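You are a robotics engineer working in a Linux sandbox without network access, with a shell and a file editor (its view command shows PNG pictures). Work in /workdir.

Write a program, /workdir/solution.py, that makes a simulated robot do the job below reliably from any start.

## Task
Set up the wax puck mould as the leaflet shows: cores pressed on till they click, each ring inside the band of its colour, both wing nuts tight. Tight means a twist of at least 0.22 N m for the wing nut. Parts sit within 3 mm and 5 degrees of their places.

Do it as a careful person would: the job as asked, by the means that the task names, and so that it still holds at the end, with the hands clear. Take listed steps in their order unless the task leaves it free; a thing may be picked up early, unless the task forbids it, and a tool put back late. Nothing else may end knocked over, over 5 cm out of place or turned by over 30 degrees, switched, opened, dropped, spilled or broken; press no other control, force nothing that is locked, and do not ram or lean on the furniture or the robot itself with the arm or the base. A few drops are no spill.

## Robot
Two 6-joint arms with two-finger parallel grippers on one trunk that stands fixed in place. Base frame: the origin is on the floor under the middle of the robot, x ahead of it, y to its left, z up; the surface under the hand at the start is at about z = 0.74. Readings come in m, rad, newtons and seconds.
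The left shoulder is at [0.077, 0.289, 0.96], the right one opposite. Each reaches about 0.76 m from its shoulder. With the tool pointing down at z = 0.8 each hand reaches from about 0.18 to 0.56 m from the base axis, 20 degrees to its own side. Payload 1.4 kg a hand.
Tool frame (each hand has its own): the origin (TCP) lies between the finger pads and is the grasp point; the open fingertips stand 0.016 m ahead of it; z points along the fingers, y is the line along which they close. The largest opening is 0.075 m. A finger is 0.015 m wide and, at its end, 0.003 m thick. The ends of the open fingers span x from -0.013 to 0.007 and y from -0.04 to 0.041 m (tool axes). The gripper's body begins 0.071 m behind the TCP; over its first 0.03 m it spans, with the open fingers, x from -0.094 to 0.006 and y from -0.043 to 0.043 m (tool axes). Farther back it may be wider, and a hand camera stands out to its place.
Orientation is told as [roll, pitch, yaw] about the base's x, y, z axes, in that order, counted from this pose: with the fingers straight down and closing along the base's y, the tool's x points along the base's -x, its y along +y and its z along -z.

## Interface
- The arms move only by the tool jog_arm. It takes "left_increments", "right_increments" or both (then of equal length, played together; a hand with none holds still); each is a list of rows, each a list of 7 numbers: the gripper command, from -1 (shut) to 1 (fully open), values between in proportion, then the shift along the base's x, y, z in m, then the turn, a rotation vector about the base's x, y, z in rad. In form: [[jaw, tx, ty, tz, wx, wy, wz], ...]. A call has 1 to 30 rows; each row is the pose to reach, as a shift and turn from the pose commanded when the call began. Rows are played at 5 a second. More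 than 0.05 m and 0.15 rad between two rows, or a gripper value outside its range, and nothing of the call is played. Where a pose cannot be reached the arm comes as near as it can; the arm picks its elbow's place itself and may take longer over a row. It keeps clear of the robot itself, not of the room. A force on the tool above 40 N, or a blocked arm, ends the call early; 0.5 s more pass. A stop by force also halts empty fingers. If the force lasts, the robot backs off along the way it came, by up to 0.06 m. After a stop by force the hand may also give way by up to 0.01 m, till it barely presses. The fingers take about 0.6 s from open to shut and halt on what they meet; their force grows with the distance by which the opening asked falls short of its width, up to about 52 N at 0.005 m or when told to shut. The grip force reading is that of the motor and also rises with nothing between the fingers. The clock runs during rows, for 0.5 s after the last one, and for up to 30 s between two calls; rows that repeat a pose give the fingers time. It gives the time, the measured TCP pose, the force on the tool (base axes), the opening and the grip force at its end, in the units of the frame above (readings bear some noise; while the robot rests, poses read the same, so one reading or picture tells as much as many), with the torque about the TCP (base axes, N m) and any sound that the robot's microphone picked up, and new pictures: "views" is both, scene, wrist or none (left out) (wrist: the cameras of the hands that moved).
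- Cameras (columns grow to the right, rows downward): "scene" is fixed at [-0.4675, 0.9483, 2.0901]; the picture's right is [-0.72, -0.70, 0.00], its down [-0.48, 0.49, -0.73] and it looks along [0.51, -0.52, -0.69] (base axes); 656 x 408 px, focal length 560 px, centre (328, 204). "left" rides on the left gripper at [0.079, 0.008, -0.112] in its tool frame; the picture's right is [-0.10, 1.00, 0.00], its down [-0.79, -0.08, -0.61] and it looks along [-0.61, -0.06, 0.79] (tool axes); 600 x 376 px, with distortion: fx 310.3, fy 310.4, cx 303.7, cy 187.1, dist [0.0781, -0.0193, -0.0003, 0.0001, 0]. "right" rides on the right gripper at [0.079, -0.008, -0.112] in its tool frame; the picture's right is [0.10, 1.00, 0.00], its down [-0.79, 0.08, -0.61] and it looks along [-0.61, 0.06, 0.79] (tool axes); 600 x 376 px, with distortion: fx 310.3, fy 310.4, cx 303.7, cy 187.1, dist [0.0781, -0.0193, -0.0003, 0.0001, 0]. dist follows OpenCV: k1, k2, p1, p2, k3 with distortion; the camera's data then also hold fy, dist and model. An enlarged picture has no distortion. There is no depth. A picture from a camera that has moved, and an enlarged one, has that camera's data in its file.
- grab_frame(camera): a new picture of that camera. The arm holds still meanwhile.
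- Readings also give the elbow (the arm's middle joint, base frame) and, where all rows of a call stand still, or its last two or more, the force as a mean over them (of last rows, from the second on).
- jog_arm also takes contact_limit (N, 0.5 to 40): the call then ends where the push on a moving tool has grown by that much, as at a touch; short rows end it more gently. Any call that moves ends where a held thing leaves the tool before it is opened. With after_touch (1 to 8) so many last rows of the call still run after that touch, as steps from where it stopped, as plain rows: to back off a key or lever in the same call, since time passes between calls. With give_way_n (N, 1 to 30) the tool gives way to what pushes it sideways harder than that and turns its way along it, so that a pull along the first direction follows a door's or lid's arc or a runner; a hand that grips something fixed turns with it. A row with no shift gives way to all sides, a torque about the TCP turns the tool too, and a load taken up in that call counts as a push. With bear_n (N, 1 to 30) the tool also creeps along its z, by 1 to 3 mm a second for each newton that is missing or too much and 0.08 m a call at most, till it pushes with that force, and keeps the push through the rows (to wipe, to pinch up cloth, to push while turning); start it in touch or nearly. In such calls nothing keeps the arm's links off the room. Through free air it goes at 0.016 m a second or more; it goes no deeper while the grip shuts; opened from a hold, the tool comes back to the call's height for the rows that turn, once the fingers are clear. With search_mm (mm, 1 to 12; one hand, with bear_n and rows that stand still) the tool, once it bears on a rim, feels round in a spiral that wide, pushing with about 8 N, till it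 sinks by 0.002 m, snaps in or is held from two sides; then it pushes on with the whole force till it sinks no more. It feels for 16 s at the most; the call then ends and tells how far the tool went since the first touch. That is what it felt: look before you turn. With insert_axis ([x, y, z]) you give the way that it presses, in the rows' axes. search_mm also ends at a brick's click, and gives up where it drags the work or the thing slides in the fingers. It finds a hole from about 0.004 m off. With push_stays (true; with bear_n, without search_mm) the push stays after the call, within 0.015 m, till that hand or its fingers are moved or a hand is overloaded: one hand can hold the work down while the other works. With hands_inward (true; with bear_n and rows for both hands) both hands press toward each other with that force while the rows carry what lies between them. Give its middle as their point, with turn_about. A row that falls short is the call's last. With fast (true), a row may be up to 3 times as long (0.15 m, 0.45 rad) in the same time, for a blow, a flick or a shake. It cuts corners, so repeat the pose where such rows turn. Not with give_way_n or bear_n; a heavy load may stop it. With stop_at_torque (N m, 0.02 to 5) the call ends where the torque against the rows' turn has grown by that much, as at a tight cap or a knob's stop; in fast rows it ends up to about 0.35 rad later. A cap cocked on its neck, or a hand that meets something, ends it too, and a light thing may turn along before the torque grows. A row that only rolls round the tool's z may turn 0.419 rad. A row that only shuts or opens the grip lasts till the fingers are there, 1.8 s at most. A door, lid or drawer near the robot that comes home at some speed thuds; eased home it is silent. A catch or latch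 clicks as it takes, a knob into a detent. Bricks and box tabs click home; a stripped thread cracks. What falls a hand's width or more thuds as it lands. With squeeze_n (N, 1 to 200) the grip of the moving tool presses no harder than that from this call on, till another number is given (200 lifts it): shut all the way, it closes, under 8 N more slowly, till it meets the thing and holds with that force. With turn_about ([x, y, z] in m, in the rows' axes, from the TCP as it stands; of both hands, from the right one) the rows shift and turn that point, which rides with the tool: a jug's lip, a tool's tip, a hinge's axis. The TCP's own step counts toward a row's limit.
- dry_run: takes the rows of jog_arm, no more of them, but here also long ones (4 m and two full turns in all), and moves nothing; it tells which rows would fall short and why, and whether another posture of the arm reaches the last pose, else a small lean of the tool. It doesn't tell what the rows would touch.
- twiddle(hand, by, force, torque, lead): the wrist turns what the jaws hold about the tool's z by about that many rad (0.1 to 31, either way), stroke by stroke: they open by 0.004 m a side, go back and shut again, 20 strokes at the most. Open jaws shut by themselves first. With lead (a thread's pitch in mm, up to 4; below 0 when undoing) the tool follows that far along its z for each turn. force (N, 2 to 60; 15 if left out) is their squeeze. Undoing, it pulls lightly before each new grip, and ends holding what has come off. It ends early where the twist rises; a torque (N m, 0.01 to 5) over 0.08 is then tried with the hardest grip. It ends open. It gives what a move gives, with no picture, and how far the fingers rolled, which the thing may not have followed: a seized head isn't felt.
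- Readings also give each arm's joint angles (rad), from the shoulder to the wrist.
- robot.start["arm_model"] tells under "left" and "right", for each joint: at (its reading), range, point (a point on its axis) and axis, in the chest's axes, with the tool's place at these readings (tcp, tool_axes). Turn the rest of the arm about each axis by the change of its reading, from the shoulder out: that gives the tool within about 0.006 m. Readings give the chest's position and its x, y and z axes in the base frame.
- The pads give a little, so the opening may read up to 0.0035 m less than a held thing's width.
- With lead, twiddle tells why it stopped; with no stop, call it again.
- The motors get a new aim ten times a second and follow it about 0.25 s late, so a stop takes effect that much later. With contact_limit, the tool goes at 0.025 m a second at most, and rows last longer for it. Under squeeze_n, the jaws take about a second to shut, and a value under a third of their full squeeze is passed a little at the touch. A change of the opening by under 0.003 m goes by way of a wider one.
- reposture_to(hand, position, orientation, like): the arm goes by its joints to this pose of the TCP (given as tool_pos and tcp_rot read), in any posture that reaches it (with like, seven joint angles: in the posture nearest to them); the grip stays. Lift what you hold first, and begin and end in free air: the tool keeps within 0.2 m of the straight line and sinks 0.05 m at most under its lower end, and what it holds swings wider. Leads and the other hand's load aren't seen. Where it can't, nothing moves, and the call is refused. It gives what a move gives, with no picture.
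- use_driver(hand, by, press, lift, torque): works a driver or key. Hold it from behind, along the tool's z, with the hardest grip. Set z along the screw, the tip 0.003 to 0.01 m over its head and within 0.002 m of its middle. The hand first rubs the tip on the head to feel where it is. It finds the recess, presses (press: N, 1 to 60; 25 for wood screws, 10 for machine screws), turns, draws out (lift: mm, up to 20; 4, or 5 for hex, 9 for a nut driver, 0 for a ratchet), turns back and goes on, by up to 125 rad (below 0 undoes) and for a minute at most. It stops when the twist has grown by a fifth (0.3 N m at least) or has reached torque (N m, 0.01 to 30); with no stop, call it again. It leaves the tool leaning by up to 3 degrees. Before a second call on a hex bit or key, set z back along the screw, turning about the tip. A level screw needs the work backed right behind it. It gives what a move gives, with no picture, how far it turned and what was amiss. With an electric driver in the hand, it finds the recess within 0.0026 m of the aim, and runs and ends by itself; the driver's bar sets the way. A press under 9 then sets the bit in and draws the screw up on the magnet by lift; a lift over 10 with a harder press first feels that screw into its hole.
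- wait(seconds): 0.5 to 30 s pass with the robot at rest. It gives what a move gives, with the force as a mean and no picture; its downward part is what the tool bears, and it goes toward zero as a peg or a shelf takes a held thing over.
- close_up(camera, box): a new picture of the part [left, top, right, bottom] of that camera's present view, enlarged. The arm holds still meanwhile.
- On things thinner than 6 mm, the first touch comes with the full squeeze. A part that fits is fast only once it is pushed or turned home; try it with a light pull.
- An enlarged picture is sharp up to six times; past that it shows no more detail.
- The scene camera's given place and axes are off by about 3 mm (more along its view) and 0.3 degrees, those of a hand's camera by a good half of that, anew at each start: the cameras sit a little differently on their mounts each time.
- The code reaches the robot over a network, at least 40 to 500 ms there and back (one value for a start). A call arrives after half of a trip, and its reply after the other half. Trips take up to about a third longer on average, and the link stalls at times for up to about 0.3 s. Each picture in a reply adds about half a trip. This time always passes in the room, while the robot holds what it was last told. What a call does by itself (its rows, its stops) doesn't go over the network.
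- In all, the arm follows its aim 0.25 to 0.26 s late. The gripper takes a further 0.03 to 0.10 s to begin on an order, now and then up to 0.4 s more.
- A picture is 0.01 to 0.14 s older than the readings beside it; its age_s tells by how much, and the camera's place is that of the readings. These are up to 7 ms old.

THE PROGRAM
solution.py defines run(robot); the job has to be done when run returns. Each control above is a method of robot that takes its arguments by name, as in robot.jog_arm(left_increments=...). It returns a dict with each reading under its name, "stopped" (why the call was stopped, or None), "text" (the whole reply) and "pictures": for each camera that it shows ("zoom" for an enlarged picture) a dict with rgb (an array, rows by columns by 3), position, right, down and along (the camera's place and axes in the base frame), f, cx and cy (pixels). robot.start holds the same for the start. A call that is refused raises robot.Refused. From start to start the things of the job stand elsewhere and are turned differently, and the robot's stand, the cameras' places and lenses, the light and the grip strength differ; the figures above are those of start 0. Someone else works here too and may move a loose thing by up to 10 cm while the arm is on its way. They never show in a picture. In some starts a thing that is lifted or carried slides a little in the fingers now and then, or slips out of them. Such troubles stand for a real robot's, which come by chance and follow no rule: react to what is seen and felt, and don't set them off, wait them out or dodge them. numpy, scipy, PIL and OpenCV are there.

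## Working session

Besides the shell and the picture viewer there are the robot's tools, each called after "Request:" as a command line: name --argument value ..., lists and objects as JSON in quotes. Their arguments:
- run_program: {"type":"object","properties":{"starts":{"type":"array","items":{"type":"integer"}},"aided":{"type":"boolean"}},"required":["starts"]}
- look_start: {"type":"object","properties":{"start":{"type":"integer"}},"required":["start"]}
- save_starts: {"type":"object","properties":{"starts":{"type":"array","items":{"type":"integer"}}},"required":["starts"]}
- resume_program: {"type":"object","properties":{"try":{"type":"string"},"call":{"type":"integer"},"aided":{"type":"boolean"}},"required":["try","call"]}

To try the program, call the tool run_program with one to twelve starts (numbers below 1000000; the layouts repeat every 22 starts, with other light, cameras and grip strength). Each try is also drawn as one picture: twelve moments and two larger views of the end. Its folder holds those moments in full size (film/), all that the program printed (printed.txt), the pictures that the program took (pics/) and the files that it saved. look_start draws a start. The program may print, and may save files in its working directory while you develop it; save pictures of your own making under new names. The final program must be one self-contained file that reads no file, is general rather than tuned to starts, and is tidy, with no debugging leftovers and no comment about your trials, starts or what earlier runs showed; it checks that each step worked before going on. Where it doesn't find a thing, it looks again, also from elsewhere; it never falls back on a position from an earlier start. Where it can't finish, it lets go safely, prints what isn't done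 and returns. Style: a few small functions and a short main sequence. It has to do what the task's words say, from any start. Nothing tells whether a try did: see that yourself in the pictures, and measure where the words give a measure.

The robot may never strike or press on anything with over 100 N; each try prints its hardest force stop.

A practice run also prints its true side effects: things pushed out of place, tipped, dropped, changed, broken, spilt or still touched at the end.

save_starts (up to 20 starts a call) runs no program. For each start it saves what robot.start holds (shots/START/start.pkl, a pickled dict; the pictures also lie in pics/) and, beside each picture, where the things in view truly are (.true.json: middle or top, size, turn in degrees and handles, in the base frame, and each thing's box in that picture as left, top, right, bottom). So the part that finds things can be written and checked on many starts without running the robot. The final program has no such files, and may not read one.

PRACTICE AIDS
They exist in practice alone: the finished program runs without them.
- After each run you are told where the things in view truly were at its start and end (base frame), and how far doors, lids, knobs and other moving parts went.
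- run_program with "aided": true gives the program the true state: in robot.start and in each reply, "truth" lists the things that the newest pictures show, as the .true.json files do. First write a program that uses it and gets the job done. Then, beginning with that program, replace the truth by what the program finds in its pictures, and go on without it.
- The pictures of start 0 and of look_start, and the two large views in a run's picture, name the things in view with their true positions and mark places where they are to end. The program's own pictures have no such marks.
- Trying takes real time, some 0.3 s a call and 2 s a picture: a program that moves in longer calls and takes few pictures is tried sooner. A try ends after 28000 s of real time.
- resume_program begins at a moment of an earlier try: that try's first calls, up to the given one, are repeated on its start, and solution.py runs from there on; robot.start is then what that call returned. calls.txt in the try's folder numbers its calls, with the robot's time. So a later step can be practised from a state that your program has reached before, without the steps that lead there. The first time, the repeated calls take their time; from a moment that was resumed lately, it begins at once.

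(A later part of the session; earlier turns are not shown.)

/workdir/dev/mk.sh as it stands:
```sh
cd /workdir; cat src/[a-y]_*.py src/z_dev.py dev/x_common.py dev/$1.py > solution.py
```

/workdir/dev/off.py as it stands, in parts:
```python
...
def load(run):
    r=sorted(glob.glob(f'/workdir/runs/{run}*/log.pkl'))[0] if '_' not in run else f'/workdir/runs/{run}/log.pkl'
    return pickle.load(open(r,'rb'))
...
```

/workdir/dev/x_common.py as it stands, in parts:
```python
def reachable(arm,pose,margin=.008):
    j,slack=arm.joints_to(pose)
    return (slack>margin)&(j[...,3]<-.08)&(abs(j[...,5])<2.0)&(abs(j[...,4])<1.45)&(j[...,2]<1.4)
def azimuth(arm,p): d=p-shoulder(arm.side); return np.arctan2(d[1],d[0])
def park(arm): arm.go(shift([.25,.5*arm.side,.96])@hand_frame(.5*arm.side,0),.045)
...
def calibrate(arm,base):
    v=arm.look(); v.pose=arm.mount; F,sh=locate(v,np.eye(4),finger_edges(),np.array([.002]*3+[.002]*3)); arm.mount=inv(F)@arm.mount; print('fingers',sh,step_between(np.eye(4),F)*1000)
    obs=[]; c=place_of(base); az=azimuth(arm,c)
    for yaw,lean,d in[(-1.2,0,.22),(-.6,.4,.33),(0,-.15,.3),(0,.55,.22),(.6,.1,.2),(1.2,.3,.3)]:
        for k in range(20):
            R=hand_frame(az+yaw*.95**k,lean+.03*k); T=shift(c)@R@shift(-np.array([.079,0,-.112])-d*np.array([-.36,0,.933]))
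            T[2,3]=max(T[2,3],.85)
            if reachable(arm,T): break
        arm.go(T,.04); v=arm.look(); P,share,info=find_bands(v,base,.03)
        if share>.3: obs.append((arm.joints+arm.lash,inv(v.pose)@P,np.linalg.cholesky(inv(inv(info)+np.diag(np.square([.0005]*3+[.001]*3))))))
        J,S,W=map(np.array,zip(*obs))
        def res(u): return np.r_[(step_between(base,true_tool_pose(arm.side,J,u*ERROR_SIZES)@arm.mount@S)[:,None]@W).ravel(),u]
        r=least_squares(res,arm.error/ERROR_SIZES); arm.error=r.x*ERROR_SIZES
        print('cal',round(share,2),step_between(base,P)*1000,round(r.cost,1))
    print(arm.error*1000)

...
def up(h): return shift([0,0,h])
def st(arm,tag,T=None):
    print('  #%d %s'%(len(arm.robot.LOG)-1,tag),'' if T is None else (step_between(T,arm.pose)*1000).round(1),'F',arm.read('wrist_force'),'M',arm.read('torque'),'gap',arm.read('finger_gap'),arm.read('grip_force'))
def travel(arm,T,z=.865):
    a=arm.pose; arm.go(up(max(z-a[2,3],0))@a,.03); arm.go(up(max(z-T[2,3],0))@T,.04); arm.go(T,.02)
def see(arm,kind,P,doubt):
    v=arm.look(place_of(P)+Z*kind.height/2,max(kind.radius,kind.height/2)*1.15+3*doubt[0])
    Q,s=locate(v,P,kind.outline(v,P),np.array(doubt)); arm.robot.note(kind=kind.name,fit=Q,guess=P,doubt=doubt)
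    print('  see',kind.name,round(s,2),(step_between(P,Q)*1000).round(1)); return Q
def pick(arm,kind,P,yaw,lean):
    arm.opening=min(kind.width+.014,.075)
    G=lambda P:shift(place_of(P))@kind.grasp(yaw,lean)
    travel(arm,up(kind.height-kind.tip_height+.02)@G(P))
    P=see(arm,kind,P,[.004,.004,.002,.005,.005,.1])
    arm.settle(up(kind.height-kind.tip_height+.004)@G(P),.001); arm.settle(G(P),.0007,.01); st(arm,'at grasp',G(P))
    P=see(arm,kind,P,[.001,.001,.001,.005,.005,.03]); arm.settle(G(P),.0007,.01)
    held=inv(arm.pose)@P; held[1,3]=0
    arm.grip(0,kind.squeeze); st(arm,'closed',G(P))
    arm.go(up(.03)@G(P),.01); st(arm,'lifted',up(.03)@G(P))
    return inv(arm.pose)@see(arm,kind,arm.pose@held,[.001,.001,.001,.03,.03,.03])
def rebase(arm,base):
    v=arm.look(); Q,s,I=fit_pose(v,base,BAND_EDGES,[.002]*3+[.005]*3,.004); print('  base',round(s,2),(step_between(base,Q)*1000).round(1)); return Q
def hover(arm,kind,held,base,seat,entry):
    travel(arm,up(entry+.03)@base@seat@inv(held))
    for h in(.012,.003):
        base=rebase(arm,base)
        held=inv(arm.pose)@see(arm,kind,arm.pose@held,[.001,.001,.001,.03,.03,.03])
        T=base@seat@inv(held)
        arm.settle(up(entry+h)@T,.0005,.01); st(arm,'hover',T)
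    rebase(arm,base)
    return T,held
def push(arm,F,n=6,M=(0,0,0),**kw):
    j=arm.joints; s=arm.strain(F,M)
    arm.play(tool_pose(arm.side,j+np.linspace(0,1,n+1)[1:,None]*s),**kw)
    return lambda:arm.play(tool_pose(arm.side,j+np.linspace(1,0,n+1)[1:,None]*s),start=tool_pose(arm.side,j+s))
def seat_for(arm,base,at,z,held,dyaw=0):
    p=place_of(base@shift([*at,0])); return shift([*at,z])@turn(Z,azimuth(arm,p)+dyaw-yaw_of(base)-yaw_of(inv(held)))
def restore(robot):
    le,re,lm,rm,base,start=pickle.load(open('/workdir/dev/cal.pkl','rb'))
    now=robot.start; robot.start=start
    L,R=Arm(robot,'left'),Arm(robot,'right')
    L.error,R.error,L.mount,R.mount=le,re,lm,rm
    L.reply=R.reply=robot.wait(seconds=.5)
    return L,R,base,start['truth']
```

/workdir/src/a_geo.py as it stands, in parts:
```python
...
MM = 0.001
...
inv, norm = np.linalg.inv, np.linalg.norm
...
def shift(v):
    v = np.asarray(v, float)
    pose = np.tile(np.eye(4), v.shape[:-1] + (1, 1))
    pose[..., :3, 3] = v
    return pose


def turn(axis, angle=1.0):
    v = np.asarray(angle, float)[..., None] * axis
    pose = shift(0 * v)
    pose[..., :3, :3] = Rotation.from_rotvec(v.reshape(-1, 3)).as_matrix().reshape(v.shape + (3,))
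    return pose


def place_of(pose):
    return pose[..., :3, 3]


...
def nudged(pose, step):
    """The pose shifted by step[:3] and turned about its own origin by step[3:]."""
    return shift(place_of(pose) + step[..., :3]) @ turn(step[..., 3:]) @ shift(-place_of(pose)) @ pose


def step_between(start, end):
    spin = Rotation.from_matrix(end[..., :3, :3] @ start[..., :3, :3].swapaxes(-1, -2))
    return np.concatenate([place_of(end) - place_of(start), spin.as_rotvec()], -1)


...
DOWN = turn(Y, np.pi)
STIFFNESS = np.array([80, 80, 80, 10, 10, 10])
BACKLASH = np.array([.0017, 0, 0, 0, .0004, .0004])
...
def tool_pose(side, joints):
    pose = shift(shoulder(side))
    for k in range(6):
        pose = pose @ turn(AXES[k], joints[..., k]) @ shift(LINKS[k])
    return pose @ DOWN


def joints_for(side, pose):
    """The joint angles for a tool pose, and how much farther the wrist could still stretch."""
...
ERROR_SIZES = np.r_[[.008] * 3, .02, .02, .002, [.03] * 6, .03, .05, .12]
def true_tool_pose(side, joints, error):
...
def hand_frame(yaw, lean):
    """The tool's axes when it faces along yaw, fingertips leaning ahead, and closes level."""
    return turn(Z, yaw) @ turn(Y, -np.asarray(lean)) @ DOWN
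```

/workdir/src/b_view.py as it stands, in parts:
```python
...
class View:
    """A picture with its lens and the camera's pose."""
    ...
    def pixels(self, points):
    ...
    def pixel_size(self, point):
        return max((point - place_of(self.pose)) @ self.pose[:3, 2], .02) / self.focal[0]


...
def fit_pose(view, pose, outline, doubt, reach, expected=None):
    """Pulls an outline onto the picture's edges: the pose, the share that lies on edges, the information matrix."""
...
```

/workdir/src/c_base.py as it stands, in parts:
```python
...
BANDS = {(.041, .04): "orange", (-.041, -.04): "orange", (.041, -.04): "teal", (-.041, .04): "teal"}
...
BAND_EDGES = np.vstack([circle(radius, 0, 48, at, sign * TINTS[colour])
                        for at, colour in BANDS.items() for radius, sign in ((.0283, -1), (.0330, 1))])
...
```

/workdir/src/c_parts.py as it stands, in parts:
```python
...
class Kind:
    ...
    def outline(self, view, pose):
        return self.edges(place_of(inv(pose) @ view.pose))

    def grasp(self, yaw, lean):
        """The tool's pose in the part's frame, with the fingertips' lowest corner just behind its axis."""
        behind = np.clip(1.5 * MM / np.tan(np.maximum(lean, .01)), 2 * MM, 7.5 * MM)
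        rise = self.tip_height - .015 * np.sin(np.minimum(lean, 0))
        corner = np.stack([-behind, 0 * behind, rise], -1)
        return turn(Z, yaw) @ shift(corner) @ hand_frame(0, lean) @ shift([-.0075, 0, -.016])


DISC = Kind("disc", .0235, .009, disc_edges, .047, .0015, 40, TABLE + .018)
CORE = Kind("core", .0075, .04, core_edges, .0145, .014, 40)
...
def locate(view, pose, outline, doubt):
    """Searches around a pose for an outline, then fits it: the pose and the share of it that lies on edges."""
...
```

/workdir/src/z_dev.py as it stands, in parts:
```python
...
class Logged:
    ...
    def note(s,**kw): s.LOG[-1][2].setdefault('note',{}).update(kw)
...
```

```bash
cd /workdir; cat > src/d_arm.py <<'E'


# ---------------------------------------------------------------- one arm

class Arm:
    """Moves one arm to true poses, by a model of how its readings are off."""

    def __init__(self, robot, name):
        self.robot, self.name, self.side = robot, name, 1 if name == "left" else -1
        self.reply, self.lash = robot.start, np.zeros(6)
        self.error = np.zeros(len(ERROR_SIZES))
        self.joints = joints_for(self.side, self.reading())[0]
        self.whole = View(robot.start["pictures"][name])
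        self.mount = inv(self.reading()) @ self.whole.pose
        self.mounts_read = [self.mount]
        self.opening, self.aim = .075, None

    def read(self, what):
        return np.array(self.reply[f"{self.name}_{what}"])

    def reading(self):
        spin = Rotation.from_euler("xyz", self.read("tcp_rot")).as_rotvec()
        return shift(self.read("tool_pos")) @ turn(spin) @ DOWN

    @property
    def pose(self):
        return true_tool_pose(self.side, self.joints + self.lash, self.error)

    def joints_to(self, pose):
        aim = pose
        for _ in range(4):
            joints, slack = joints_for(self.side, aim)
            aim = pose @ inv(true_tool_pose(self.side, joints, self.error)) @ tool_pose(self.side, joints)
        return joints, slack

    def play(self, path, touching=False, **options):
        """Plays rows of joint angles. Out of touch, the next call makes up for what these fell short."""
        jaw = float(np.clip(self.opening / .0375 - 1, -1, 1))
        for k in range(0, len(path), 30):
            start = tool_pose(self.side, self.joints if self.aim is None else self.aim)
            rows = step_between(start, tool_pose(self.side, path[k:k + 30])).tolist()
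            self.reply = self.robot.jog_arm(**{f"{self.name}_increments": [[jaw, *row] for row in rows]}, **options)
            before, self.joints = self.joints, joints_for(self.side, self.reading())[0]
            self.lash = np.clip(self.lash + before - self.joints, -BACKLASH, BACKLASH)
            self.aim = None if self.reply["stopped"] else path[k:k + 30][-1]
            if self.aim is None:
                break
        if not touching:
            self.aim = None

    def way(self, stations, pace):
        """Rows from the present aim through these joint angles."""
        rows = [self.joints if self.aim is None else self.aim]
        for end in stations:
            path = tool_pose(self.side, np.linspace(rows[-1], end, 11))
            steps = step_between(path[:-1], path[1:]) * 10
            count = int(max(norm(steps[:, :3], axis=1).max() / pace, norm(steps[:, 3:], axis=1).max() / .13)) + 1
            rows += list(np.linspace(rows[-1], end, count + 1)[1:])
        return np.array(rows[1:])

    def station(self, pose):
        end = self.joints_to(pose)[0]
        return end - np.clip(self.lash + 3 * (self.joints + self.lash - end), -BACKLASH, BACKLASH)

    def go(self, *poses, pace=.03, **options):
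        self.play(self.way([self.station(pose) for pose in poses], pace), **options)

    def settle(self, pose, tolerance=.7 * MM, pace=.02, tries=4):
        for _ in range(tries):
            miss = step_between(self.pose, pose)
            if norm(miss[:2]) < tolerance and abs(miss[2]) < 3 * tolerance and norm(miss[3:]) < .02:
                break
            self.go(pose, pace=pace)

    def strain(self, force, torque=(0, 0, 0), at=np.eye(4)):
        """How far each soft joint's aim must lie beyond it for a point on the tool to push so."""
        poses = tool_pose(self.side, self.joints + 1e-5 * np.eye(7, 6)) @ at
        return step_between(poses[6], poses[:6]) / 1e-5 @ np.r_[force, torque] / STIFFNESS

    def grip(self, opening, squeeze=200):
        self.opening = opening
        self.play(np.array([self.joints if self.aim is None else self.aim] * 2), True, squeeze_n=squeeze)
        return float(self.read("finger_gap"))

    def look(self, point=None, radius=None):
        """A picture from the hand's camera, enlarged around a point if one is given; it also sharpens the reading."""
        if point is None:
            view = View(self.robot.grab_frame(camera=self.name)["pictures"][self.name])
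        else:
            self.whole.pose = self.pose @ self.mount
            view = enlarged(self.robot, self.name, self.whole, point, radius)
        self.mounts_read.append(inv(self.reading()) @ view.pose)
        first = self.mounts_read[0]
        usual = nudged(first, np.median(step_between(first, np.array(self.mounts_read)), 0))
        self.joints = joints_for(self.side, view.pose @ inv(usual))[0]
        view.pose = self.pose @ self.mount
        return view


def enlarged(robot, camera, whole, point, radius):
    half = np.clip(radius / whole.pixel_size(point) / whole.size[1], 1 / 12, 1 / 2) * whole.size
    middle = np.clip(whole.pixels(point), half, whole.size - half)
    box = [int(round(v)) for v in (*(middle - half), *(middle + half))]
    return View(robot.close_up(camera=camera, box=box)["pictures"]["zoom"])
E
cd dev; python3 - <<'E'
s=open('x_common.py').read()
a=s.index('def travel'); b=s.index('def seat_for')
s=s[:a]+'''def travel(arm,T,z=.865):
    a=arm.pose; arm.go(up(max(z-a[2,3],0))@a,up(max(z-T[2,3],0))@T,T,pace=.035)
def see(arm,kind,P,doubt):
    T=arm.pose
    v=arm.look(place_of(P)+Z*kind.height/2,max(kind.radius,kind.height/2)*1.15+3*doubt[0])
    Q,s=locate(v,P,kind.outline(v,P),np.array(doubt)); arm.robot.note(kind=kind.name,fit=Q,guess=P,doubt=doubt)
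    print('  see',kind.name,round(s,2),(step_between(P,Q)*1000).round(1)); return Q
def inhand(arm,kind,held):
    Q=see(arm,kind,arm.pose@held,[.001,.001,.001,.03,.03,.03]); return inv(arm.pose)@Q
def pick(arm,kind,P,yaw,lean):
    arm.opening=min(kind.width+.014,.075)
    G=lambda P:shift(place_of(P))@kind.grasp(yaw,lean)
    travel(arm,up(kind.height-kind.tip_height+.02)@G(P))
    P=see(arm,kind,P,[.004,.004,.002,.005,.005,.1])
    arm.settle(up(kind.height-kind.tip_height+.004)@G(P),.001); arm.settle(G(P),.0007,.01); st(arm,'at grasp',G(P))
    P=see(arm,kind,P,[.001,.001,.001,.005,.005,.03]); arm.settle(G(P),.0007,.01)
    held=inv(arm.pose)@P; held[1,3]=0
    arm.grip(0,kind.squeeze); st(arm,'closed',G(P))
    arm.go(up(.03)@G(P),pace=.01); st(arm,'lifted',up(.03)@G(P))
    return inhand(arm,kind,held)
def rebase(arm,base):
    v=arm.look(); Q,s,I=fit_pose(v,base,BAND_EDGES,[.002]*3+[.005]*3,.004); print('  base',round(s,2),(step_between(base,Q)*1000).round(1)); return Q
def hover(arm,kind,held,base,seat,entry):
    travel(arm,up(entry+.035)@base@seat@inv(held))
    arm.go(up(entry+.016)@base@seat@inv(held),pace=.01)
    base=rebase(arm,base); held=inhand(arm,kind,held)
    T=base@seat@inv(held); st(arm,'hover',T)
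    arm.go(up(entry+.006)@T,pace=.005); st(arm,'hover',T)
    return base@seat,held
def peck(arm,S,held,entry,force=2.5,tries=8):
    one=arm.strain(-Z,at=held); aim=up(entry)@S@inv(held)
    for k in range(tries):
        j=arm.station(aim)
        arm.play(arm.way(([j-1.5*one] if k else [])+[j,j+force*one],.004),True); arm.look()
        e=step_between(up(entry)@S,arm.pose@held); print('  peck',k,(e*1000).round(1),arm.read('wrist_force'))
        if e[2]<-.0025: return True
        aim=shift(-e[:3]*[1,1,0])@aim
def press(arm,S,held,force,pace=.006):
    one=arm.strain(-Z,at=held); j=arm.station(S@inv(held))
    arm.play(arm.way([j+min(force,1)*one,j+force*one],pace),True); st(arm,'press %g'%force,S@inv(held))
'''+s[b:]
s=s.replace(',.045)',',pace=.045)').replace('arm.go(T,.04)','arm.go(T,pace=.04)').replace("    L.reply=R.reply=robot.wait(seconds=.5)\n","    L.reply=R.reply=robot.wait(seconds=.5)\n    for a in L,R: a.joints=joints_for(a.side,a.reading())[0]\n")
open('x_common.py','w').write(s)
E
cat > e9.py <<'E'
def go(robot):
    L,R,base,T0=restore(robot)
    for t,at,lean in zip([t for t in T0 if t['name']=='stamp disc'],BANDS,(.6,.1,.35,.35)):
        P=shift([*t['centre'][:2],DISC.foot]); print('disc',at,lean)
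        held=pick(L,DISC,P,azimuth(L,place_of(P)),lean)
        S,held=hover(L,DISC,held,base,seat_for(L,base,at,0,held),.0195)
        if peck(L,S,held,.0195): press(L,S,held,2); press(L,S,held,1)
        L.grip(.058); L.go(up(.04)@S@inv(held),pace=.01)
E
sh mk.sh e9; python3 -c "
import pickle
s=pickle.load(open('cal.pkl','rb'))[5]
for t in s['truth']: print(t)"
```

```text
{'name': 'mould base', 'centre': [0.458, -0.043, 0.773], 'size': [0.23, 0.152, 0.067], 'yaw': -90.0, 'tilt': 0, 'foot_top_z': [0.74, 0.807]}
{'name': 'stamp disc', 'centre': [0.334, 0.361, 0.762], 'size': [0.047, 0.047, 0.009], 'yaw': -67.0, 'tilt': 0, 'foot_top_z': [0.758, 0.767]}
{'name': 'mould ring', 'centre': [0.622, 0.09, 0.755], 'size': [0.056, 0.056, 0.031], 'yaw': 97.0, 'tilt': 0, 'foot_top_z': [0.74, 0.771]}
{'name': 'stamp disc', 'centre': [0.36, 0.3, 0.762], 'size': [0.047, 0.047, 0.009], 'yaw': -67.0, 'tilt': 0, 'foot_top_z': [0.758, 0.767]}
{'name': 'mould ring', 'centre': [0.644, 0.243, 0.755], 'size': [0.056, 0.056, 0.031], 'yaw': 49.0, 'tilt': 0, 'foot_top_z': [0.74, 0.771]}
{'name': 'stamp disc', 'centre': [0.386, 0.239, 0.762], 'size': [0.047, 0.047, 0.009], 'yaw': -67.0, 'tilt': 0, 'foot_top_z': [0.758, 0.767]}
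{'name': 'mould ring', 'centre': [0.545, 0.261, 0.755], 'size': [0.056, 0.056, 0.031], 'yaw': 28.0, 'tilt': 0, 'foot_top_z': [0.74, 0.771]}
{'name': 'stamp disc', 'centre': [0.412, 0.179, 0.762], 'size': [0.047, 0.047, 0.009], 'yaw': -67.0, 'tilt': 0, 'foot_top_z': [0.758, 0.767]}
{'name': 'mould ring', 'centre': [0.531, 0.162, 0.755], 'size': [0.056, 0.056, 0.031], 'yaw': -17.0, 'tilt': 0, 'foot_top_z': [0.74, 0.771]}
{'name': 'clamp plate', 'centre': [0.632, -0.297, 0.756], 'size': [0.224, 0.14, 0.033], 'yaw': -86.0, 'tilt': 0, 'foot_top_z': [0.74, 0.773]}
{'name': 'thick washer', 'centre': [0.278, -0.258, 0.742], 'size': [0.022, 0.022, 0.005], 'yaw': -147.0, 'tilt': 0, 'foot_top_z': [0.74, 0.745]}
{'name': 'thick washer', 'centre': [0.66, -0.095, 0.742], 'size': [0.022, 0.022, 0.005], 'yaw': -41.0, 'tilt': 0, 'foot_top_z': [0.74, 0.745]}
{'name': 'mould core', 'centre': [0.402, -0.479, 0.76], 'size': [0.015, 0.015, 0.04], 'yaw': 59.0, 'tilt': 0, 'foot_top_z': [0.74, 0.78]}
{'name': 'mould core', 'centre': [0.581, 0.018, 0.76], 'size': [0.015, 0.015, 0.04], 'yaw': -170.0, 'tilt': 0, 'foot_top_z': [0.74, 0.78]}
{'name': 'mould core', 'centre': [0.587, -0.118, 0.76], 'size': [0.015, 0.015, 0.04], 'yaw': -109.0, 'tilt': 0, 'foot_top_z': [0.74, 0.78]}
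{'name': 'mould core', 'centre': [0.489, -0.481, 0.76], 'size': [0.015, 0.015, 0.04], 'yaw': -177.0, 'tilt': 0, 'foot_top_z': [0.74, 0.78]}
```

Request:
resume_program --try "011_start21" --call 28 --aided true

```text
start 21: the program ran to its end; ended at 192 s after 114 calls; force stops 0; side effects: none; picture: runs/014_start21/film.png
truly, at the start (base frame, m): mould base middle [0.458, -0.043, 0.773], turned -90.0 degrees; stamp disc middle [0.334, 0.361, 0.762], turned -67.0 degrees; mould ring middle [0.622, 0.09, 0.755], turned 97.0 degrees; stamp disc middle [0.36, 0.3, 0.762], turned -67.0 degrees; mould ring middle [0.644, 0.243, 0.755], turned 49.0 degrees; stamp disc middle [0.386, 0.239, 0.762], turned -67.0 degrees; mould ring middle [0.545, 0.261, 0.755], turned 28.0 degrees; stamp disc middle [0.412, 0.179, 0.762], turned -67.0 degrees; mould ring middle [0.531, 0.162, 0.755], turned -17.0 degrees; clamp plate middle [0.632, -0.297, 0.756], turned -86.0 degrees; thick washer middle [0.278, -0.258, 0.742], turned -147.0 degrees; thick washer middle [0.66, -0.095, 0.742], turned -41.0 degrees; mould core middle [0.402, -0.479, 0.76], turned 59.0 degrees; mould core middle [0.581, 0.018, 0.76], turned -170.0 degrees; mould core middle [0.587, -0.118, 0.76], turned -109.0 degrees; mould core middle [0.489, -0.481, 0.76], turned -177.0 degrees
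truly, at the end (base frame, m): mould base middle [0.458, -0.043, 0.773], turned -90.0 degrees; stamp disc middle [0.499, -0.085, 0.758], turned -115.0 degrees; mould ring middle [0.622, 0.09, 0.755], turned 97.0 degrees; stamp disc middle [0.418, -0.002, 0.758], turned -107.0 degrees; stamp disc middle [0.418, -0.085, 0.758], turned -107.0 degrees; mould ring middle [0.545, 0.261, 0.755], turned 28.0 degrees; stamp disc middle [0.498, -0.003, 0.758], turned -82.0 degrees; mould ring middle [0.531, 0.162, 0.755], turned -17.0 degrees; clamp plate middle [0.632, -0.297, 0.756], turned -86.0 degrees; thick washer middle [0.278, -0.258, 0.742], turned -147.0 degrees; thick washer middle [0.66, -0.095, 0.742], turned -41.0 degrees; mould core middle [0.402, -0.479, 0.76], turned 59.0 degrees; mould core middle [0.581, 0.018, 0.76], turned -170.0 degrees; mould core middle [0.587, -0.118, 0.76], turned -109.0 degrees; mould core middle [0.489, -0.481, 0.76], turned -177.0 degrees; wing nut middle [0.408, -0.342, 0.75], turned -96.0 degrees
.4] F [-1.3 -0.5 -1.6] M [-0.01  0.   -0.03] gap 0.0469 33.3
  peck 0 [-0.9  0.8 -7.1  3.4  5.   1.1] [ 1.5 -2.1 -1. ]
  #63 press 2 [-0.7  0.7  0.8 -1.7  0.8 -0.2] F [ 0.5 -1.   2.8] M [0.08 0.01 0.02] gap 0.0469 33.0
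  #64 press 1 [-0.7  0.6  0.9 -1.7  0.8 -0.2] F [-1.   0.1 -0.5] M [0.01 0.   0.04] gap 0.0469 33.1
disc (0.041, -0.04) 0.35
  see disc 0.97 [ 1.   2.1  2.4  0.6 -0.6 -0.1]
  #72 at grasp [ 0.2 -0.2 -0.  -1.  -2.4 -1.7] F [ 0.6  0.3 -0.4] M [-0.05 -0.03  0.  ] gap 0.0611 0.1
  see disc 0.98 [ 0.5 -0.  -0.9  0.3  0.9  0. ]
  #74 closed [-0.5  0.   1.  -1.6 -0.2 -1.1] F [-0.4  0.1  0.5] M [0.   0.02 0.04] gap 0.0469 33.0
  #75 lifted [-3.1  1.7 -5.3  2.8 17.1 -0.8] F [-0.5  0.7 -1.8] M [-0.02  0.    0.01] gap 0.0469 32.6
  see disc 0.97 [ 1.  -0.6  0.3 -0.6 -1.6  0. ]
  base 0.56 [-0.7 -0.6 -0.4  0.8 -1.4  0. ]
  see disc 1.0 [-0.1 -0.2 -0.1  0.2 -1.4  0. ]
  #80 hover [ 2.4 -0.  38.6 -1.2 -1.4  1.4] F [-1.1  0.1 -1.5] M [ 0.02  0.   -0.03] gap 0.0469 32.4
  #81 hover [-0.8  1.2 24.5 -1.7  0.5  0.4] F [-0.3 -0.9 -0.7] M [0.01 0.04 0.  ] gap 0.0469 33.1
  peck 0 [ -2.1   1.8 -10.1  12.1  11.7  -0.1] [-0.7  0.6 -1.6]
  #84 press 2 [-1.3  1.   0.9  7.2  8.5  2.5] F [-0.2  0.5  3.7] M [-0.04  0.12 -0.05] gap 0.0469 32.6
  #85 press 1 [-1.4  0.8  0.9  5.6  7.2  2.5] F [-0.4  0.9  1.5] M [-0.05  0.04 -0.01] gap 0.0469 33.1
disc (-0.041, 0.04) 0.35
  see disc 0.99 [ 0.7  0.6  1.6 -0.1 -1.6 -0. ]
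  #94 at grasp [-0.3  0.6 -1.6  2.8  0.2  0.4] F [-1.6  0.6 -0.5] M [-0.01 -0.04  0.  ] gap 0.0607 0.0
  see disc 0.99 [-0.2 -0.3 -0.5  1.   1.1  0. ]
  #97 closed [-0.2  0.7  0.1  3.5 -0.   0.2] F [ 0.7  0.2 -0.4] M [-0.03  0.01  0.  ] gap 0.0467 33.4
  #98 lifted [-3.5  1.3 -4.   4.9 11.   1. ] F [ 0.6 -0.5 -0.9] M [-0.02 -0.01  0.04] gap 0.0467 33.2
  see disc 0.97 [-0.9 -0.5 -0.5  0.1  2.6  0. ]
  base 0.53 [-0.5 -0.9 -0.6  0.5  0.8 -1.4]
  see disc 0.98 [ 0.1  0.  -0.1 -0.7  0.   0. ]
  #103 hover [-0.2  1.9 33.6 -1.2  4.9  0.9] F [-2.2  2.3 -1.5] M [-0.04 -0.02  0.  ] gap 0.0467 32.9
  #104 hover [-0.2 -0.6 25.8 -1.5  5.9 -0.3] F [-0.6  0.  -1.2] M [-0.01  0.03  0.01] gap 0.0467 32.7
  peck 0 [ 1.  -0.2  0.   3.8 -6.   1.7] [0.  0.2 3.7]
  peck 1 [ 0.6  0.1  0.2  2.9 -8.9  0.6] [-0.1  0.1  3.4]
  peck 2 [-1.5  1.6 -6.2 10.1 -1.1  0.9] [ 0.3 -0.3 -0.3]
  #111 press 2 [-0.7  1.2  1.1 10.3 -1.7  1.7] F [0.7 0.5 2.5] M [-0.05  0.    0.  ] gap 0.0467 32.0
  #112 press 1 [-0.6  0.9  1.2 11.7  2.3  1.3] F [-2.   1.1  0.4] M [-0.02 -0.04  0.04] gap 0.0467 32.9
```

```bash
cd /workdir/runs; cat $(ls -d * | tail -1)/printed.txt | cut -c1-150
```

```text
disc (0.041, 0.04) 0.6
  see disc 0.98 [2.5 3.  2.5 0.4 0.6 0. ]
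  #9 at grasp [ 0.8  0.4  0.  -1.6  2.1  0.8] F [-0.1 -0.2 -0.1] M [ 0.01  0.01 -0.01] gap 0.0611 0.0
  see disc 0.95 [ 0.3 -0.9 -0.7  1.   0.9 -0. ]
  #15 closed [ 0.1 -0.5  0.3 -0.9 -1.8 -3.5] F [-0.5  0.1 -0.2] M [0.02 0.07 0.01] gap 0.0465 32.4
  #16 lifted [-5.6 -1.4 -4.1 -4.2 18.7 -3.2] F [-1.7 -0.2 -1.9] M [ 0.01 -0.02  0.  ] gap 0.0465 33.1
  see disc 0.99 [ 2.4  0.7  0.3 -3.3 -5.4  0.1]
  base 0.42 [-0.3 -0.4 -0.5 -0.4  0.3 -0.1]
  see disc 0.99 [ 0.2 -0.3  0.2 -0.9 -1.7 -0. ]
  #21 hover [ 1.3  1.7 34.9  2.7  2.   1.7] F [-1.7  2.3 -0.5] M [0.03 0.04 0.01] gap 0.0465 32.8
  #22 hover [-0.5 -1.3 24.8  1.1  0.1  1.7] F [-0.2  0.3 -0.8] M [0.02 0.   0.  ] gap 0.0465 32.6
  peck 0 [-0.4 -0.2 -0.2  0.4 -4.5 -0.4] [ 1.4 -1.3  1.8]
  peck 1 [ 0.7 -0.8 -0.1 -1.1 -7.  -2.3] [-0.4  1.   1.9]
  peck 2 [ 0.1 -0.1 -0.1 -2.3 -7.7 -1.7] [-0.1 -0.3  2.1]
  peck 3 [ 0.3 -0.1 -0.  -1.1 -6.1 -0.5] [0.2 0.3 1.3]
  peck 4 [ -0.6  -0.8  -0.5  -2.  -10.4  -1.5] [ 0.2 -0.2  3.2]
  peck 5 [ 1.7  1.6  0.  -2.3 -8.2  0.2] [-1.3  1.2  1.4]
  peck 6 [ -0.5  -0.1  -0.2  -0.4 -10.9  -1.6] [-0.2  0.   1.2]
  peck 7 [-2.6  1.2 -6.6  6.1  0.8 -2.8] [ 0.4  0.5 -1.5]
  #39 press 2 [-1.5  1.1  0.2  1.2  1.4 -3.4] F [-1.6  0.9  2. ] M [-0.03  0.02  0.03] gap 0.0465 32.8
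  #40 press 1 [-1.4  0.9  0.5  1.4  2.5 -2.5] F [-1.6  1.9  0.9] M [-0.02  0.    0.  ] gap 0.0465 32.1
disc (-0.041, -0.04) 0.1
  see disc 0.94 [ 1.8  2.   2.8 -0.2 -2.4  0. ]
  #49 at grasp [-0.3 -0.   0.5  0.4 -5.4  3.1] F [ 0.  -0.3 -0.1] M [0.03 0.   0.01] gap 0.0613 0.0
  see disc 0.99 [ 0.5 -0.2 -1.   2.2  0.2  0.2]
  #53 closed [ 1.   0.  -0.6  1.7  2.6  3.2] F [-0.1  0.1  0.7] M [ 0.    0.   -0.02] gap 0.0469 32.7
  #54 lifted [-2.3  0.2 -4.3  1.9 12.5  3.6] F [-0.3 -1.3 -1.3] M [ 0.02  0.   -0.02] gap 0.0469 33.5
  see disc 0.98 [-0.8 -0.3  0.4  0.6 -6.8 -0. ]
  base 0.7 [ 0.4  1.1 -0.4  0.9  0.2  1.6]
  see disc 0.97 [-0.1 -0.1  0.1 -0.4  0.7  0. ]
  #59 hover [-0.8  1.2 36.2  2.7  3.5 -3.4] F [ 0.8 -0.7 -1.2] M [ 0.   -0.01  0.02] gap 0.0469 32.7
  #60 hover [-0.1  0.6 24.3  1.1  2.1  2.4] F [-1.3 -0.5 -1.6] M [-0.01  0.   -0.03] gap 0.0469 33.3
  peck 0 [-0.9  0.8 -7.1  3.4  5.   1.1] [ 1.5 -2.1 -1. ]
  #63 press 2 [-0.7  0.7  0.8 -1.7  0.8 -0.2] F [ 0.5 -1.   2.8] M [0.08 0.01 0.02] gap 0.0469 33.0
  #64 press 1 [-0.7  0.6  0.9 -1.7  0.8 -0.2] F [-1.   0.1 -0.5] M [0.01 0.   0.04] gap 0.0469 33.1
disc (0.041, -0.04) 0.35
  see disc 0.97 [ 1.   2.1  2.4  0.6 -0.6 -0.1]
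  #72 at grasp [ 0.2 -0.2 -0.  -1.  -2.4 -1.7] F [ 0.6  0.3 -0.4] M [-0.05 -0.03  0.  ] gap 0.0611 0.1
  see disc 0.98 [ 0.5 -0.  -0.9  0.3  0.9  0. ]
  #74 closed [-0.5  0.   1.  -1.6 -0.2 -1.1] F [-0.4  0.1  0.5] M [0.   0.02 0.04] gap 0.0469 33.0
  #75 lifted [-3.1  1.7 -5.3  2.8 17.1 -0.8] F [-0.5  0.7 -1.8] M [-0.02  0.    0.01] gap 0.0469 32.6
  see disc 0.97 [ 1.  -0.6  0.3 -0.6 -1.6  0. ]
  base 0.56 [-0.7 -0.6 -0.4  0.8 -1.4  0. ]
  see disc 1.0 [-0.1 -0.2 -0.1  0.2 -1.4  0. ]
  #80 hover [ 2.4 -0.  38.6 -1.2 -1.4  1.4] F [-1.1  0.1 -1.5] M [ 0.02  0.   -0.03] gap 0.0469 32.4
  #81 hover [-0.8  1.2 24.5 -1.7  0.5  0.4] F [-0.3 -0.9 -0.7] M [0.01 0.04 0.  ] gap 0.0469 33.1
  peck 0 [ -2.1   1.8 -10.1  12.1  11.7  -0.1] [-0.7  0.6 -1.6]
  #84 press 2 [-1.3  1.   0.9  7.2  8.5  2.5] F [-0.2  0.5  3.7] M [-0.04  0.12 -0.05] gap 0.0469 32.6
  #85 press 1 [-1.4  0.8  0.9  5.6  7.2  2.5] F [-0.4  0.9  1.5] M [-0.05  0.04 -0.01] gap 0.0469 33.1
disc (-0.041, 0.04) 0.35
  see disc 0.99 [ 0.7  0.6  1.6 -0.1 -1.6 -0. ]
  #94 at grasp [-0.3  0.6 -1.6  2.8  0.2  0.4] F [-1.6  0.6 -0.5] M [-0.01 -0.04  0.  ] gap 0.0607 0.0
  see disc 0.99 [-0.2 -0.3 -0.5  1.   1.1  0. ]
  #97 closed [-0.2  0.7  0.1  3.5 -0.   0.2] F [ 0.7  0.2 -0.4] M [-0.03  0.01  0.  ] gap 0.0467 33.4
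  #98 lifted [-3.5  1.3 -4.   4.9 11.   1. ] F [ 0.6 -0.5 -0.9] M [-0.02 -0.01  0.04] gap 0.0467 33.2
  see disc 0.97 [-0.9 -0.5 -0.5  0.1  2.6  0. ]
  base 0.53 [-0.5 -0.9 -0.6  0.5  0.8 -1.4]
  see disc 0.98 [ 0.1  0.  -0.1 -0.7  0.   0. ]
  #103 hover [-0.2  1.9 33.6 -1.2  4.9  0.9] F [-2.2  2.3 -1.5] M [-0.04 -0.02  0.  ] gap 0.0467 32.9
  #104 hover [-0.2 -0.6 25.8 -1.5  5.9 -0.3] F [-0.6  0.  -1.2] M [-0.01  0.03  0.01] gap 0.0467 32.7
  peck 0 [ 1.  -0.2  0.   3.8 -6.   1.7] [0.  0.2 3.7]
  peck 1 [ 0.6  0.1  0.2  2.9 -8.9  0.6] [-0.1  0.1  3.4]
  peck 2 [-1.5  1.6 -6.2 10.1 -1.1  0.9] [ 0.3 -0.3 -0.3]
  #111 press 2 [-0.7  1.2  1.1 10.3 -1.7  1.7] F [0.7 0.5 2.5] M [-0.05  0.    0.  ] gap 0.0467 32.0
  #112 press 1 [-0.6  0.9  1.2 11.7  2.3  1.3] F [-2.   1.1  0.4] M [-0.02 -0.04  0.04] gap 0.0467 32.9
```

```bash
cd /workdir/dev; tail -3 ../runs/014_start21/calls.txt; cat e6.py; cat ../runs/010_start21/printed.txt | cut -c1-200 | tail -40
cat >> x_common.py <<'E'
def orbit(arm,base,point,radius,specs,extra=()):
    az=azimuth(arm,point)
    for yaw,lean,d in specs:
        for k in range(20):
            R=hand_frame(az+yaw*.95**k,lean+.03*k); T=shift(point)@R@shift(-np.array([.079,0,-.112])-d*np.array([-.36,0,.933]))
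            T[2,3]=max(T[2,3],.85)
            if reachable(arm,T): break
        arm.opening=.075; arm.go(T,pace=.04); arm.robot.wait(seconds=.5); arm.look(); arm.robot.note(orbit=1); arm.look(point,radius)
        for p,r in extra: arm.look(p,r)
def least_lean(arm,kind,ps,lo=.1):
    for lean in np.arange(lo,.8,.05):
        if all(reachable(arm,shift(p)@kind.grasp(azimuth(arm,p),lean),.025) for p in ps): return lean
E
cat > e10.py <<'E'
def go(robot):
    L,R,base,T0=restore(robot)
    L.go(up(.05)@L.pose)
    orbit(L,base,place_of(base),.1,[(0,-.2,.23),(1.2,.2,.2),(-1.2,.2,.2)],[(place_of(base@shift([*at,0])),.04) for at in BANDS])
    park(L)
    for t,at in zip([t for t in T0 if t['name']=='mould core'][:2],[(.041,-.04),(-.041,.04)]):
        P=shift([*t['centre'][:2],CORE.foot]); lean=least_lean(R,CORE,[place_of(P),place_of(base@shift([*at,0]))]); print('core',at,lean)
        held=pick(R,CORE,P,azimuth(R,place_of(P)),lean)
        S,held=hover(R,CORE,held,base,seat_for(R,base,at,.009,held),.0105)
        if peck(R,S,held,.0105):
            for f in (4,8,12,16,20,25,30,1):
                press(R,S,held,f,.015) if f==4 else R.play(R.way([R.station(S@inv(held))+f*R.strain(-Z,at=held)],.015),True)
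                st(R,'F%g'%f,S@inv(held)); print([l for l in R.reply['text'].split('\n') if not l.startswith(('left','right','chest','clock'))])
        inhand(R,CORE,held)
        R.grip(.03); R.go(up(.05)@S@inv(held),pace=.01)
E
sh mk.sh e10
```

```text
140 188.9 s jog_arm
141 190.2 s jog_arm
142 192.0 s jog_arm
def run(robot):
    robot=Logged(robot)
    try: go(robot)
    finally: robot.save()
def go(robot):
    L,R=Arm(robot,'left'),Arm(robot,'right')
    t=truths(robot,'mould base')[0]; T0=robot.truth
    base=shift([*t['centre'][:2],BASE_TOP])@turn(Z,np.radians(t['yaw']))
    park(L);park(R)
    S=View(robot.start['pictures']['scene']); v=enlarged(robot,'scene',S,place_of(base),.1); P,share,_=find_bands(v,base,.02); print(share,step_between(base,P)*1000)
    def study(arm,p,rad,leans):
        p=np.array([*p[:2],p[2]])
        for dy,lean in leans:
            T=shift(p)@hand_frame(azimuth(arm,p)+dy,lean)@shift([.012,0,-.06])
            if not reachable(arm,T): print('unreach'); continue
            up=T.copy(); up[2,3]=.87; arm.go(up,.045); arm.go(T); arm.look(p,rad); arm.go(up,.045)
    calibrate(L,base)
    study(L,[.386,.239,.765],.032,[(0,-.3),(0,.5)])
    study(L,[.531,.162,.76],.04,[(0,.25),(0,.6)])
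    park(L)
    calibrate(R,base)
    study(R,[.298,-.116,.75],.02,[(0,-.35),(-.6,.6),(1,.6),(.2,.3)])
    study(R,[.278,-.258,.745],.02,[(0,-.2),(0,.5)])
    study(R,[.402,-.479,.765],.028,[(0,-.2),(0,.6)])
    study(R,[.632,-.297,.765],.03,[(0,.5)]); R.look()
    park(R)
    pickle.dump((L.error,R.error,L.mount,R.mount,base,robot.start),open('cal.pkl','wb'))
0.9817708333333334 [-6.0544 -1.1049 -8.4246 -2.5447  4.3403  4.553 ]
cal 0.8 [ -0.2331   2.5883   3.3437  10.0672  22.2143 -21.4431] 1.1
cal 0.99 [-0.074   0.5069 -1.6215  0.879   2.0988  2.9476] 1.7
cal 0.91 [-1.5171 -2.5427 -0.0032  1.6428  3.5425 -3.0873] 5.9
cal 0.86 [ 2.0512 -2.4181  1.7389 -3.0539 -3.8551 -2.0987] 13.4
cal 0.75 [ 0.1737  0.3441  0.2837  0.9074  1.803  -0.3125] 13.9
cal 0.98 [-0.683   1.9689  0.8634 -0.3593  2.3881 -2.8046] 19.5
[ -8.1239   4.9732  -3.0558  15.7621 -11.0904  -0.0093  -2.0796   0.6963  -3.0276 -32.7647  -6.8749  26.7377  -0.6761  14.4415 147.1316  -1.3431   1.9538   0.367    0.8676  -1.545   -0.8259]
cal 0.88 [  0.6855  -7.1351  -1.593  -11.0337  34.2146   0.3951] 1.0
cal 1.0 [ 1.7585  0.6659 -0.4135  5.4939 -2.582   1.5248] 2.7
cal 0.92 [-2.0491  2.1804  0.0717 -0.8023  4.1309  2.5076] 5.7
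cal 0.87 [ 1.3214  1.6773 -0.52    1.808   2.5402 -1.1305] 7.1
cal 0.82 [ 0.143   1.7072  0.3531 -0.463  -1.0355  3.6223] 12.4
cal 0.97 [ 1.2183 -0.7706  0.5175 -0.2413  0.1869 -0.3266] 14.3
[ -9.909    3.3353   5.3299  -9.6315  -3.4873  -0.0386  -8.6813  -3.3196  13.5454 -50.589    4.4903   5.5487   0.6926  13.0129  53.9934   4.3365   0.6102  -0.5393   0.5473   0.066   -0.3057]
```

Request:
resume_program --try "014_start21" --call 142 --aided true

```text
start 21: the program ran to its end; ended at 290 s after 88 calls; force stops 0; side effects: none; picture: runs/015_start21/film.png
truly, at the start (base frame, m): mould base middle [0.458, -0.043, 0.773], turned -90.0 degrees; stamp disc middle [0.334, 0.361, 0.762], turned -67.0 degrees; mould ring middle [0.622, 0.09, 0.755], turned 97.0 degrees; stamp disc middle [0.36, 0.3, 0.762], turned -67.0 degrees; mould ring middle [0.644, 0.243, 0.755], turned 49.0 degrees; stamp disc middle [0.386, 0.239, 0.762], turned -67.0 degrees; mould ring middle [0.545, 0.261, 0.755], turned 28.0 degrees; stamp disc middle [0.412, 0.179, 0.762], turned -67.0 degrees; mould ring middle [0.531, 0.162, 0.755], turned -17.0 degrees; clamp plate middle [0.632, -0.297, 0.756], turned -86.0 degrees; thick washer middle [0.278, -0.258, 0.742], turned -147.0 degrees; thick washer middle [0.66, -0.095, 0.742], turned -41.0 degrees; mould core middle [0.402, -0.479, 0.76], turned 59.0 degrees; mould core middle [0.581, 0.018, 0.76], turned -170.0 degrees; mould core middle [0.587, -0.118, 0.76], turned -109.0 degrees; mould core middle [0.489, -0.481, 0.76], turned -177.0 degrees
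truly, at the end (base frame, m): mould base middle [0.458, -0.043, 0.773], turned -90.0 degrees; mould ring middle [0.622, 0.09, 0.755], turned 97.0 degrees; stamp disc middle [0.36, 0.3, 0.762], turned -67.0 degrees; mould ring middle [0.644, 0.243, 0.755], turned 49.0 degrees; stamp disc middle [0.386, 0.239, 0.762], turned -67.0 degrees; mould ring middle [0.545, 0.261, 0.755], turned 28.0 degrees; stamp disc middle [0.412, 0.179, 0.762], turned -67.0 degrees; mould ring middle [0.531, 0.162, 0.755], turned -17.0 degrees; clamp plate middle [0.632, -0.297, 0.756], turned -86.0 degrees; thick washer middle [0.278, -0.258, 0.742], turned -147.0 degrees; thick washer middle [0.66, -0.095, 0.742], turned -41.0 degrees; mould core middle [0.418, -0.085, 0.783], turned 117.0 degrees; mould core middle [0.498, -0.002, 0.783], turned -167.0 degrees; mould core middle [0.587, -0.118, 0.76], turned -109.0 degrees; mould core middle [0.489, -0.481, 0.76], turned -177.0 degrees; wing nut middle [0.298, -0.116, 0.75], turned 15.0 degrees
.01 -0.12  0.  ] gap 0.0132 33.4
[]
  #57 F1 [-0.1  0.  -0.3 -0.4 -2.4  1.2] F [0.4 0.6 3.9] M [-0.07 -0.03  0.  ] gap 0.0132 32.6
[]
  see core 0.87 [-0.6  0.8 -0.3  8.5 -8.5 -1.2]
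core (-0.041, 0.04) 0.6500000000000001
  see core 1.0 [  0.6   0.5   1.7   2.7  -3.1 -81.7]
  #64 at grasp [-0.5  0.   1.  -0.3 -0.3  0.3] F [ 2.5  1.1 -1.5] M [-0.03  0.01 -0.02] gap 0.0288 0.0
  see core 0.88 [-0.2 -0.5  0.5  0.7 -1.5  0.4]
  #68 closed [-1.4 -0.5 -4.  -5.9  4.5 -3.7] F [-0.4  0.4 -0.6] M [ 0.02  0.   -0.02] gap 0.0133 36.3
  #69 lifted [-2.1 -2.  -7.5 -2.  12.8  1.7] F [ 2.1  0.3 -0.8] M [ 0.   -0.01 -0.01] gap 0.0133 36.0
  see core 0.78 [ 1.   0.5  2.2  8.5 -7.   0.8]
  base 0.4 [ 0.2  0.1  0.2  3.5  0.2 -2.6]
  see core 0.78 [-0.8  0.7  0.2  2.9 -6.3 -2.9]
  #74 hover [-2.9 -0.4 25.2 -1.  -6.1  2.7] F [-1.8 -0.6 -0.5] M [ 0.   -0.06  0.06] gap 0.0133 36.1
  #75 hover [-1.   0.4 14.6 -5.4  0.8  4.6] F [-0.7 -0.4  0.4] M [-0.03  0.01 -0.01] gap 0.0133 35.5
  peck 0 [-1.1 -1.1 -3.2  4.6  8.7  0.1] [0.5 0.  0.8]
  #78 heard snap
  #78 press 4 [-1.  -0.7 -0.5 -2.4 11.  -0.1] F [-2.7 -0.9  4.3] M [ 0.19 -0.21 -0.06] gap 0.0133 36.1
  #78 F4 [-1.  -0.7 -0.5 -2.4 11.  -0.1] F [-2.7 -0.9  4.3] M [ 0.19 -0.21 -0.06] gap 0.0133 36.1
['heard: snap']
  #79 F8 [-1.8 -1.  -1.3 -3.3 14.   1.2] F [-1.1 -1.1  9.8] M [ 0.03 -0.07 -0.03] gap 0.0133 35.5
[]
  #80 F12 [-2.2 -1.8 -1.9 -5.5 14.9 -2.6] F [-0.6  0.6 14.1] M [ 0.05 -0.08  0.03] gap 0.0133 36.0
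[]
  #81 F16 [ -3.9  -2.6  -3.2 -11.5  21.7  -1.5] F [-1.5 -0.8 16.8] M [ 0.07 -0.18  0.01] gap 0.0133 35.6
[]
  #82 F20 [-4.7 -3.1 -4.1 -9.8 20.5  2.7] F [-1.9  0.1 20.6] M [-0.03 -0.05 -0.07] gap 0.0133 36.1
[]
  #83 stopped: stopped in row 3 (right hand): the arm was blocked; the commanded pose is now the measured one
  #83 F25 [-1.1 -0.3  0.1  3.5  6.6 -1.8] F [-0.6 -1.   4.2] M [-0.11  0.12  0.04] gap 0.0133 35.8
['stops so far: 1', 'stopped in row 3 (right hand): the arm was blocked; the commanded pose is now the measured one']
  #84 stopped: stopped in row 15 (right hand): the arm was blocked; the commanded pose is now the measured one
  #84 F30 [-1.5  0.1 -0.1  0.6  2.3  0.2] F [-1.4 -1.3  2.7] M [-0.06  0.1   0.03] gap 0.0133 35.8
['stops so far: 2', 'stopped in row 15 (right hand): the arm was blocked; the commanded pose is now the measured one']
  #85 F1 [-1.5 -0.1 -0.3 -4.   7.6  0.9] F [-1.6 -0.7  3.5] M [ 0.12 -0.08 -0.02] gap 0.0133 35.8
['stops so far: 2']
  see core 0.73 [  0.2  -0.6   0.2   9.7 -11.2   1.7]
```

```bash
cd /workdir/runs; cat $(ls -d * | tail -1)/printed.txt | cut -c1-170 | head -50
```

```text
core (0.041, -0.04) 0.1
  see core 0.98 [  0.3  -7.5   2.8 -20.9   5.7  87.8]
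  #35 at grasp [-0.4 -0.1 -1.9 -3.2  3.4 -2.3] F [-0.5 -1.3  0.2] M [ 0.02 -0.04 -0.03] gap 0.0285 0.0
  see core 0.98 [-0.4  0.2  1.4 -5.4 -3.3  4.2]
  #40 closed [ 0.8 -0.2  2.4 -1.4 -6.4 -2. ] F [-0.8 -0.2  0.5] M [0.   0.   0.03] gap 0.0132 33.0
  #41 lifted [-0.5 -0.2 -1.   0.4 -2.7 -2. ] F [ 0.8  0.6 -0.9] M [-0.02  0.02 -0.03] gap 0.0132 32.6
  see core 0.87 [ -0.1  -0.4   0.4   1.2 -12.    0.6]
  base 0.74 [ 0.8 -1.1 -0.  -0.1 -1.3 -0.6]
  see core 0.87 [-0.2  0.2 -0.1  2.   3.3  0.3]
  #46 hover [ 0.4  0.4 26.1 -1.   6.5 -0.2] F [-0.6 -0.4  0.2] M [0.   0.01 0.02] gap 0.0132 32.7
  #47 hover [ 1.   0.6 16.6  1.8  1.3 -1.3] F [ 0.3  0.2 -0.2] M [ 0.01  0.02 -0.01] gap 0.0132 33.6
  peck 0 [-0.1 -0.7 -6.3  2.1 -3.1 -1.4] [-0.5  1.  -0.1]
  #50 heard snap
  #50 press 4 [-0.4  0.2 -0.8  2.2 -3.2 -0.4] F [-1.  -0.7  5.3] M [-0.03 -0.09 -0.01] gap 0.0132 32.4
  #50 F4 [-0.4  0.2 -0.8  2.2 -3.2 -0.4] F [-1.  -0.7  5.3] M [-0.03 -0.09 -0.01] gap 0.0132 32.4
['heard: snap']
  #51 F8 [-0.3 -0.1 -0.9 -2.   0.1 -0.6] F [0.8 1.3 9. ] M [ 0.   -0.08 -0.02] gap 0.0132 33.0
[]
  #52 F12 [-0.3 -0.2 -1.4 -3.6  2.6  1. ] F [-1.2  0.5 12.3] M [ 0.01 -0.15 -0.02] gap 0.0132 33.5
[]
  #53 F16 [-0.5 -0.3 -1.8 -2.6  0.9  1.1] F [-0.3 -0.1 18.8] M [-0.09  0.01  0.04] gap 0.0132 33.0
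[]
  #54 F20 [-0.6 -0.5 -2.2 -3.4  0.4  0.5] F [-0.5 -0.1 21.5] M [-0.07  0.    0.04] gap 0.0132 33.3
[]
  #55 F25 [-0.8 -0.6 -2.6 -3.5  0.4  0.6] F [-0.7 -0.2 25.3] M [-0.08 -0.02 -0.02] gap 0.0132 33.3
[]
  #56 F30 [-2.5 -1.9 -4.6 -9.4  8.4 -0.5] F [-0.9  0.  29.9] M [-0.01 -0.12  0.  ] gap 0.0132 33.4
[]
  #57 F1 [-0.1  0.  -0.3 -0.4 -2.4  1.2] F [0.4 0.6 3.9] M [-0.07 -0.03  0.  ] gap 0.0132 32.6
[]
  see core 0.87 [-0.6  0.8 -0.3  8.5 -8.5 -1.2]
core (-0.041, 0.04) 0.6500000000000001
  see core 1.0 [  0.6   0.5   1.7   2.7  -3.1 -81.7]
  #64 at grasp [-0.5  0.   1.  -0.3 -0.3  0.3] F [ 2.5  1.1 -1.5] M [-0.03  0.01 -0.02] gap 0.0288 0.0
  see core 0.88 [-0.2 -0.5  0.5  0.7 -1.5  0.4]
  #68 closed [-1.4 -0.5 -4.  -5.9  4.5 -3.7] F [-0.4  0.4 -0.6] M [ 0.02  0.   -0.02] gap 0.0133 36.3
  #69 lifted [-2.1 -2.  -7.5 -2.  12.8  1.7] F [ 2.1  0.3 -0.8] M [ 0.   -0.01 -0.01] gap 0.0133 36.0
  see core 0.78 [ 1.   0.5  2.2  8.5 -7.   0.8]
  base 0.4 [ 0.2  0.1  0.2  3.5  0.2 -2.6]
  see core 0.78 [-0.8  0.7  0.2  2.9 -6.3 -2.9]
  #74 hover [-2.9 -0.4 25.2 -1.  -6.1  2.7] F [-1.8 -0.6 -0.5] M [ 0.   -0.06  0.06] gap 0.0133 36.1
  #75 hover [-1.   0.4 14.6 -5.4  0.8  4.6] F [-0.7 -0.4  0.4] M [-0.03  0.01 -0.01] gap 0.0133 35.5
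  peck 0 [-1.1 -1.1 -3.2  4.6  8.7  0.1] [0.5 0.  0.8]
  #78 heard snap
  #78 press 4 [-1.  -0.7 -0.5 -2.4 11.  -0.1] F [-2.7 -0.9  4.3] M [ 0.19 -0.21 -0.06] gap 0.0133 36.1
  #78 F4 [-1.  -0.7 -0.5 -2.4 11.  -0.1] F [-2.7 -0.9  4.3] M [ 0.19 -0.21 -0.06] gap 0.0133 36.1
['heard: snap']
  #79 F8 [-1.8 -1.  -1.3 -3.3 14.   1.2] F [-1.1 -1.1  9.8] M [ 0.03 -0.07 -0.03] gap 0.0133 35.5
[]
  #80 F12 [-2.2 -1.8 -1.9 -5.5 14.9 -2.6] F [-0.6  0.6 14.1] M [ 0.05 -0.08  0.03] gap 0.0133 36.0
```

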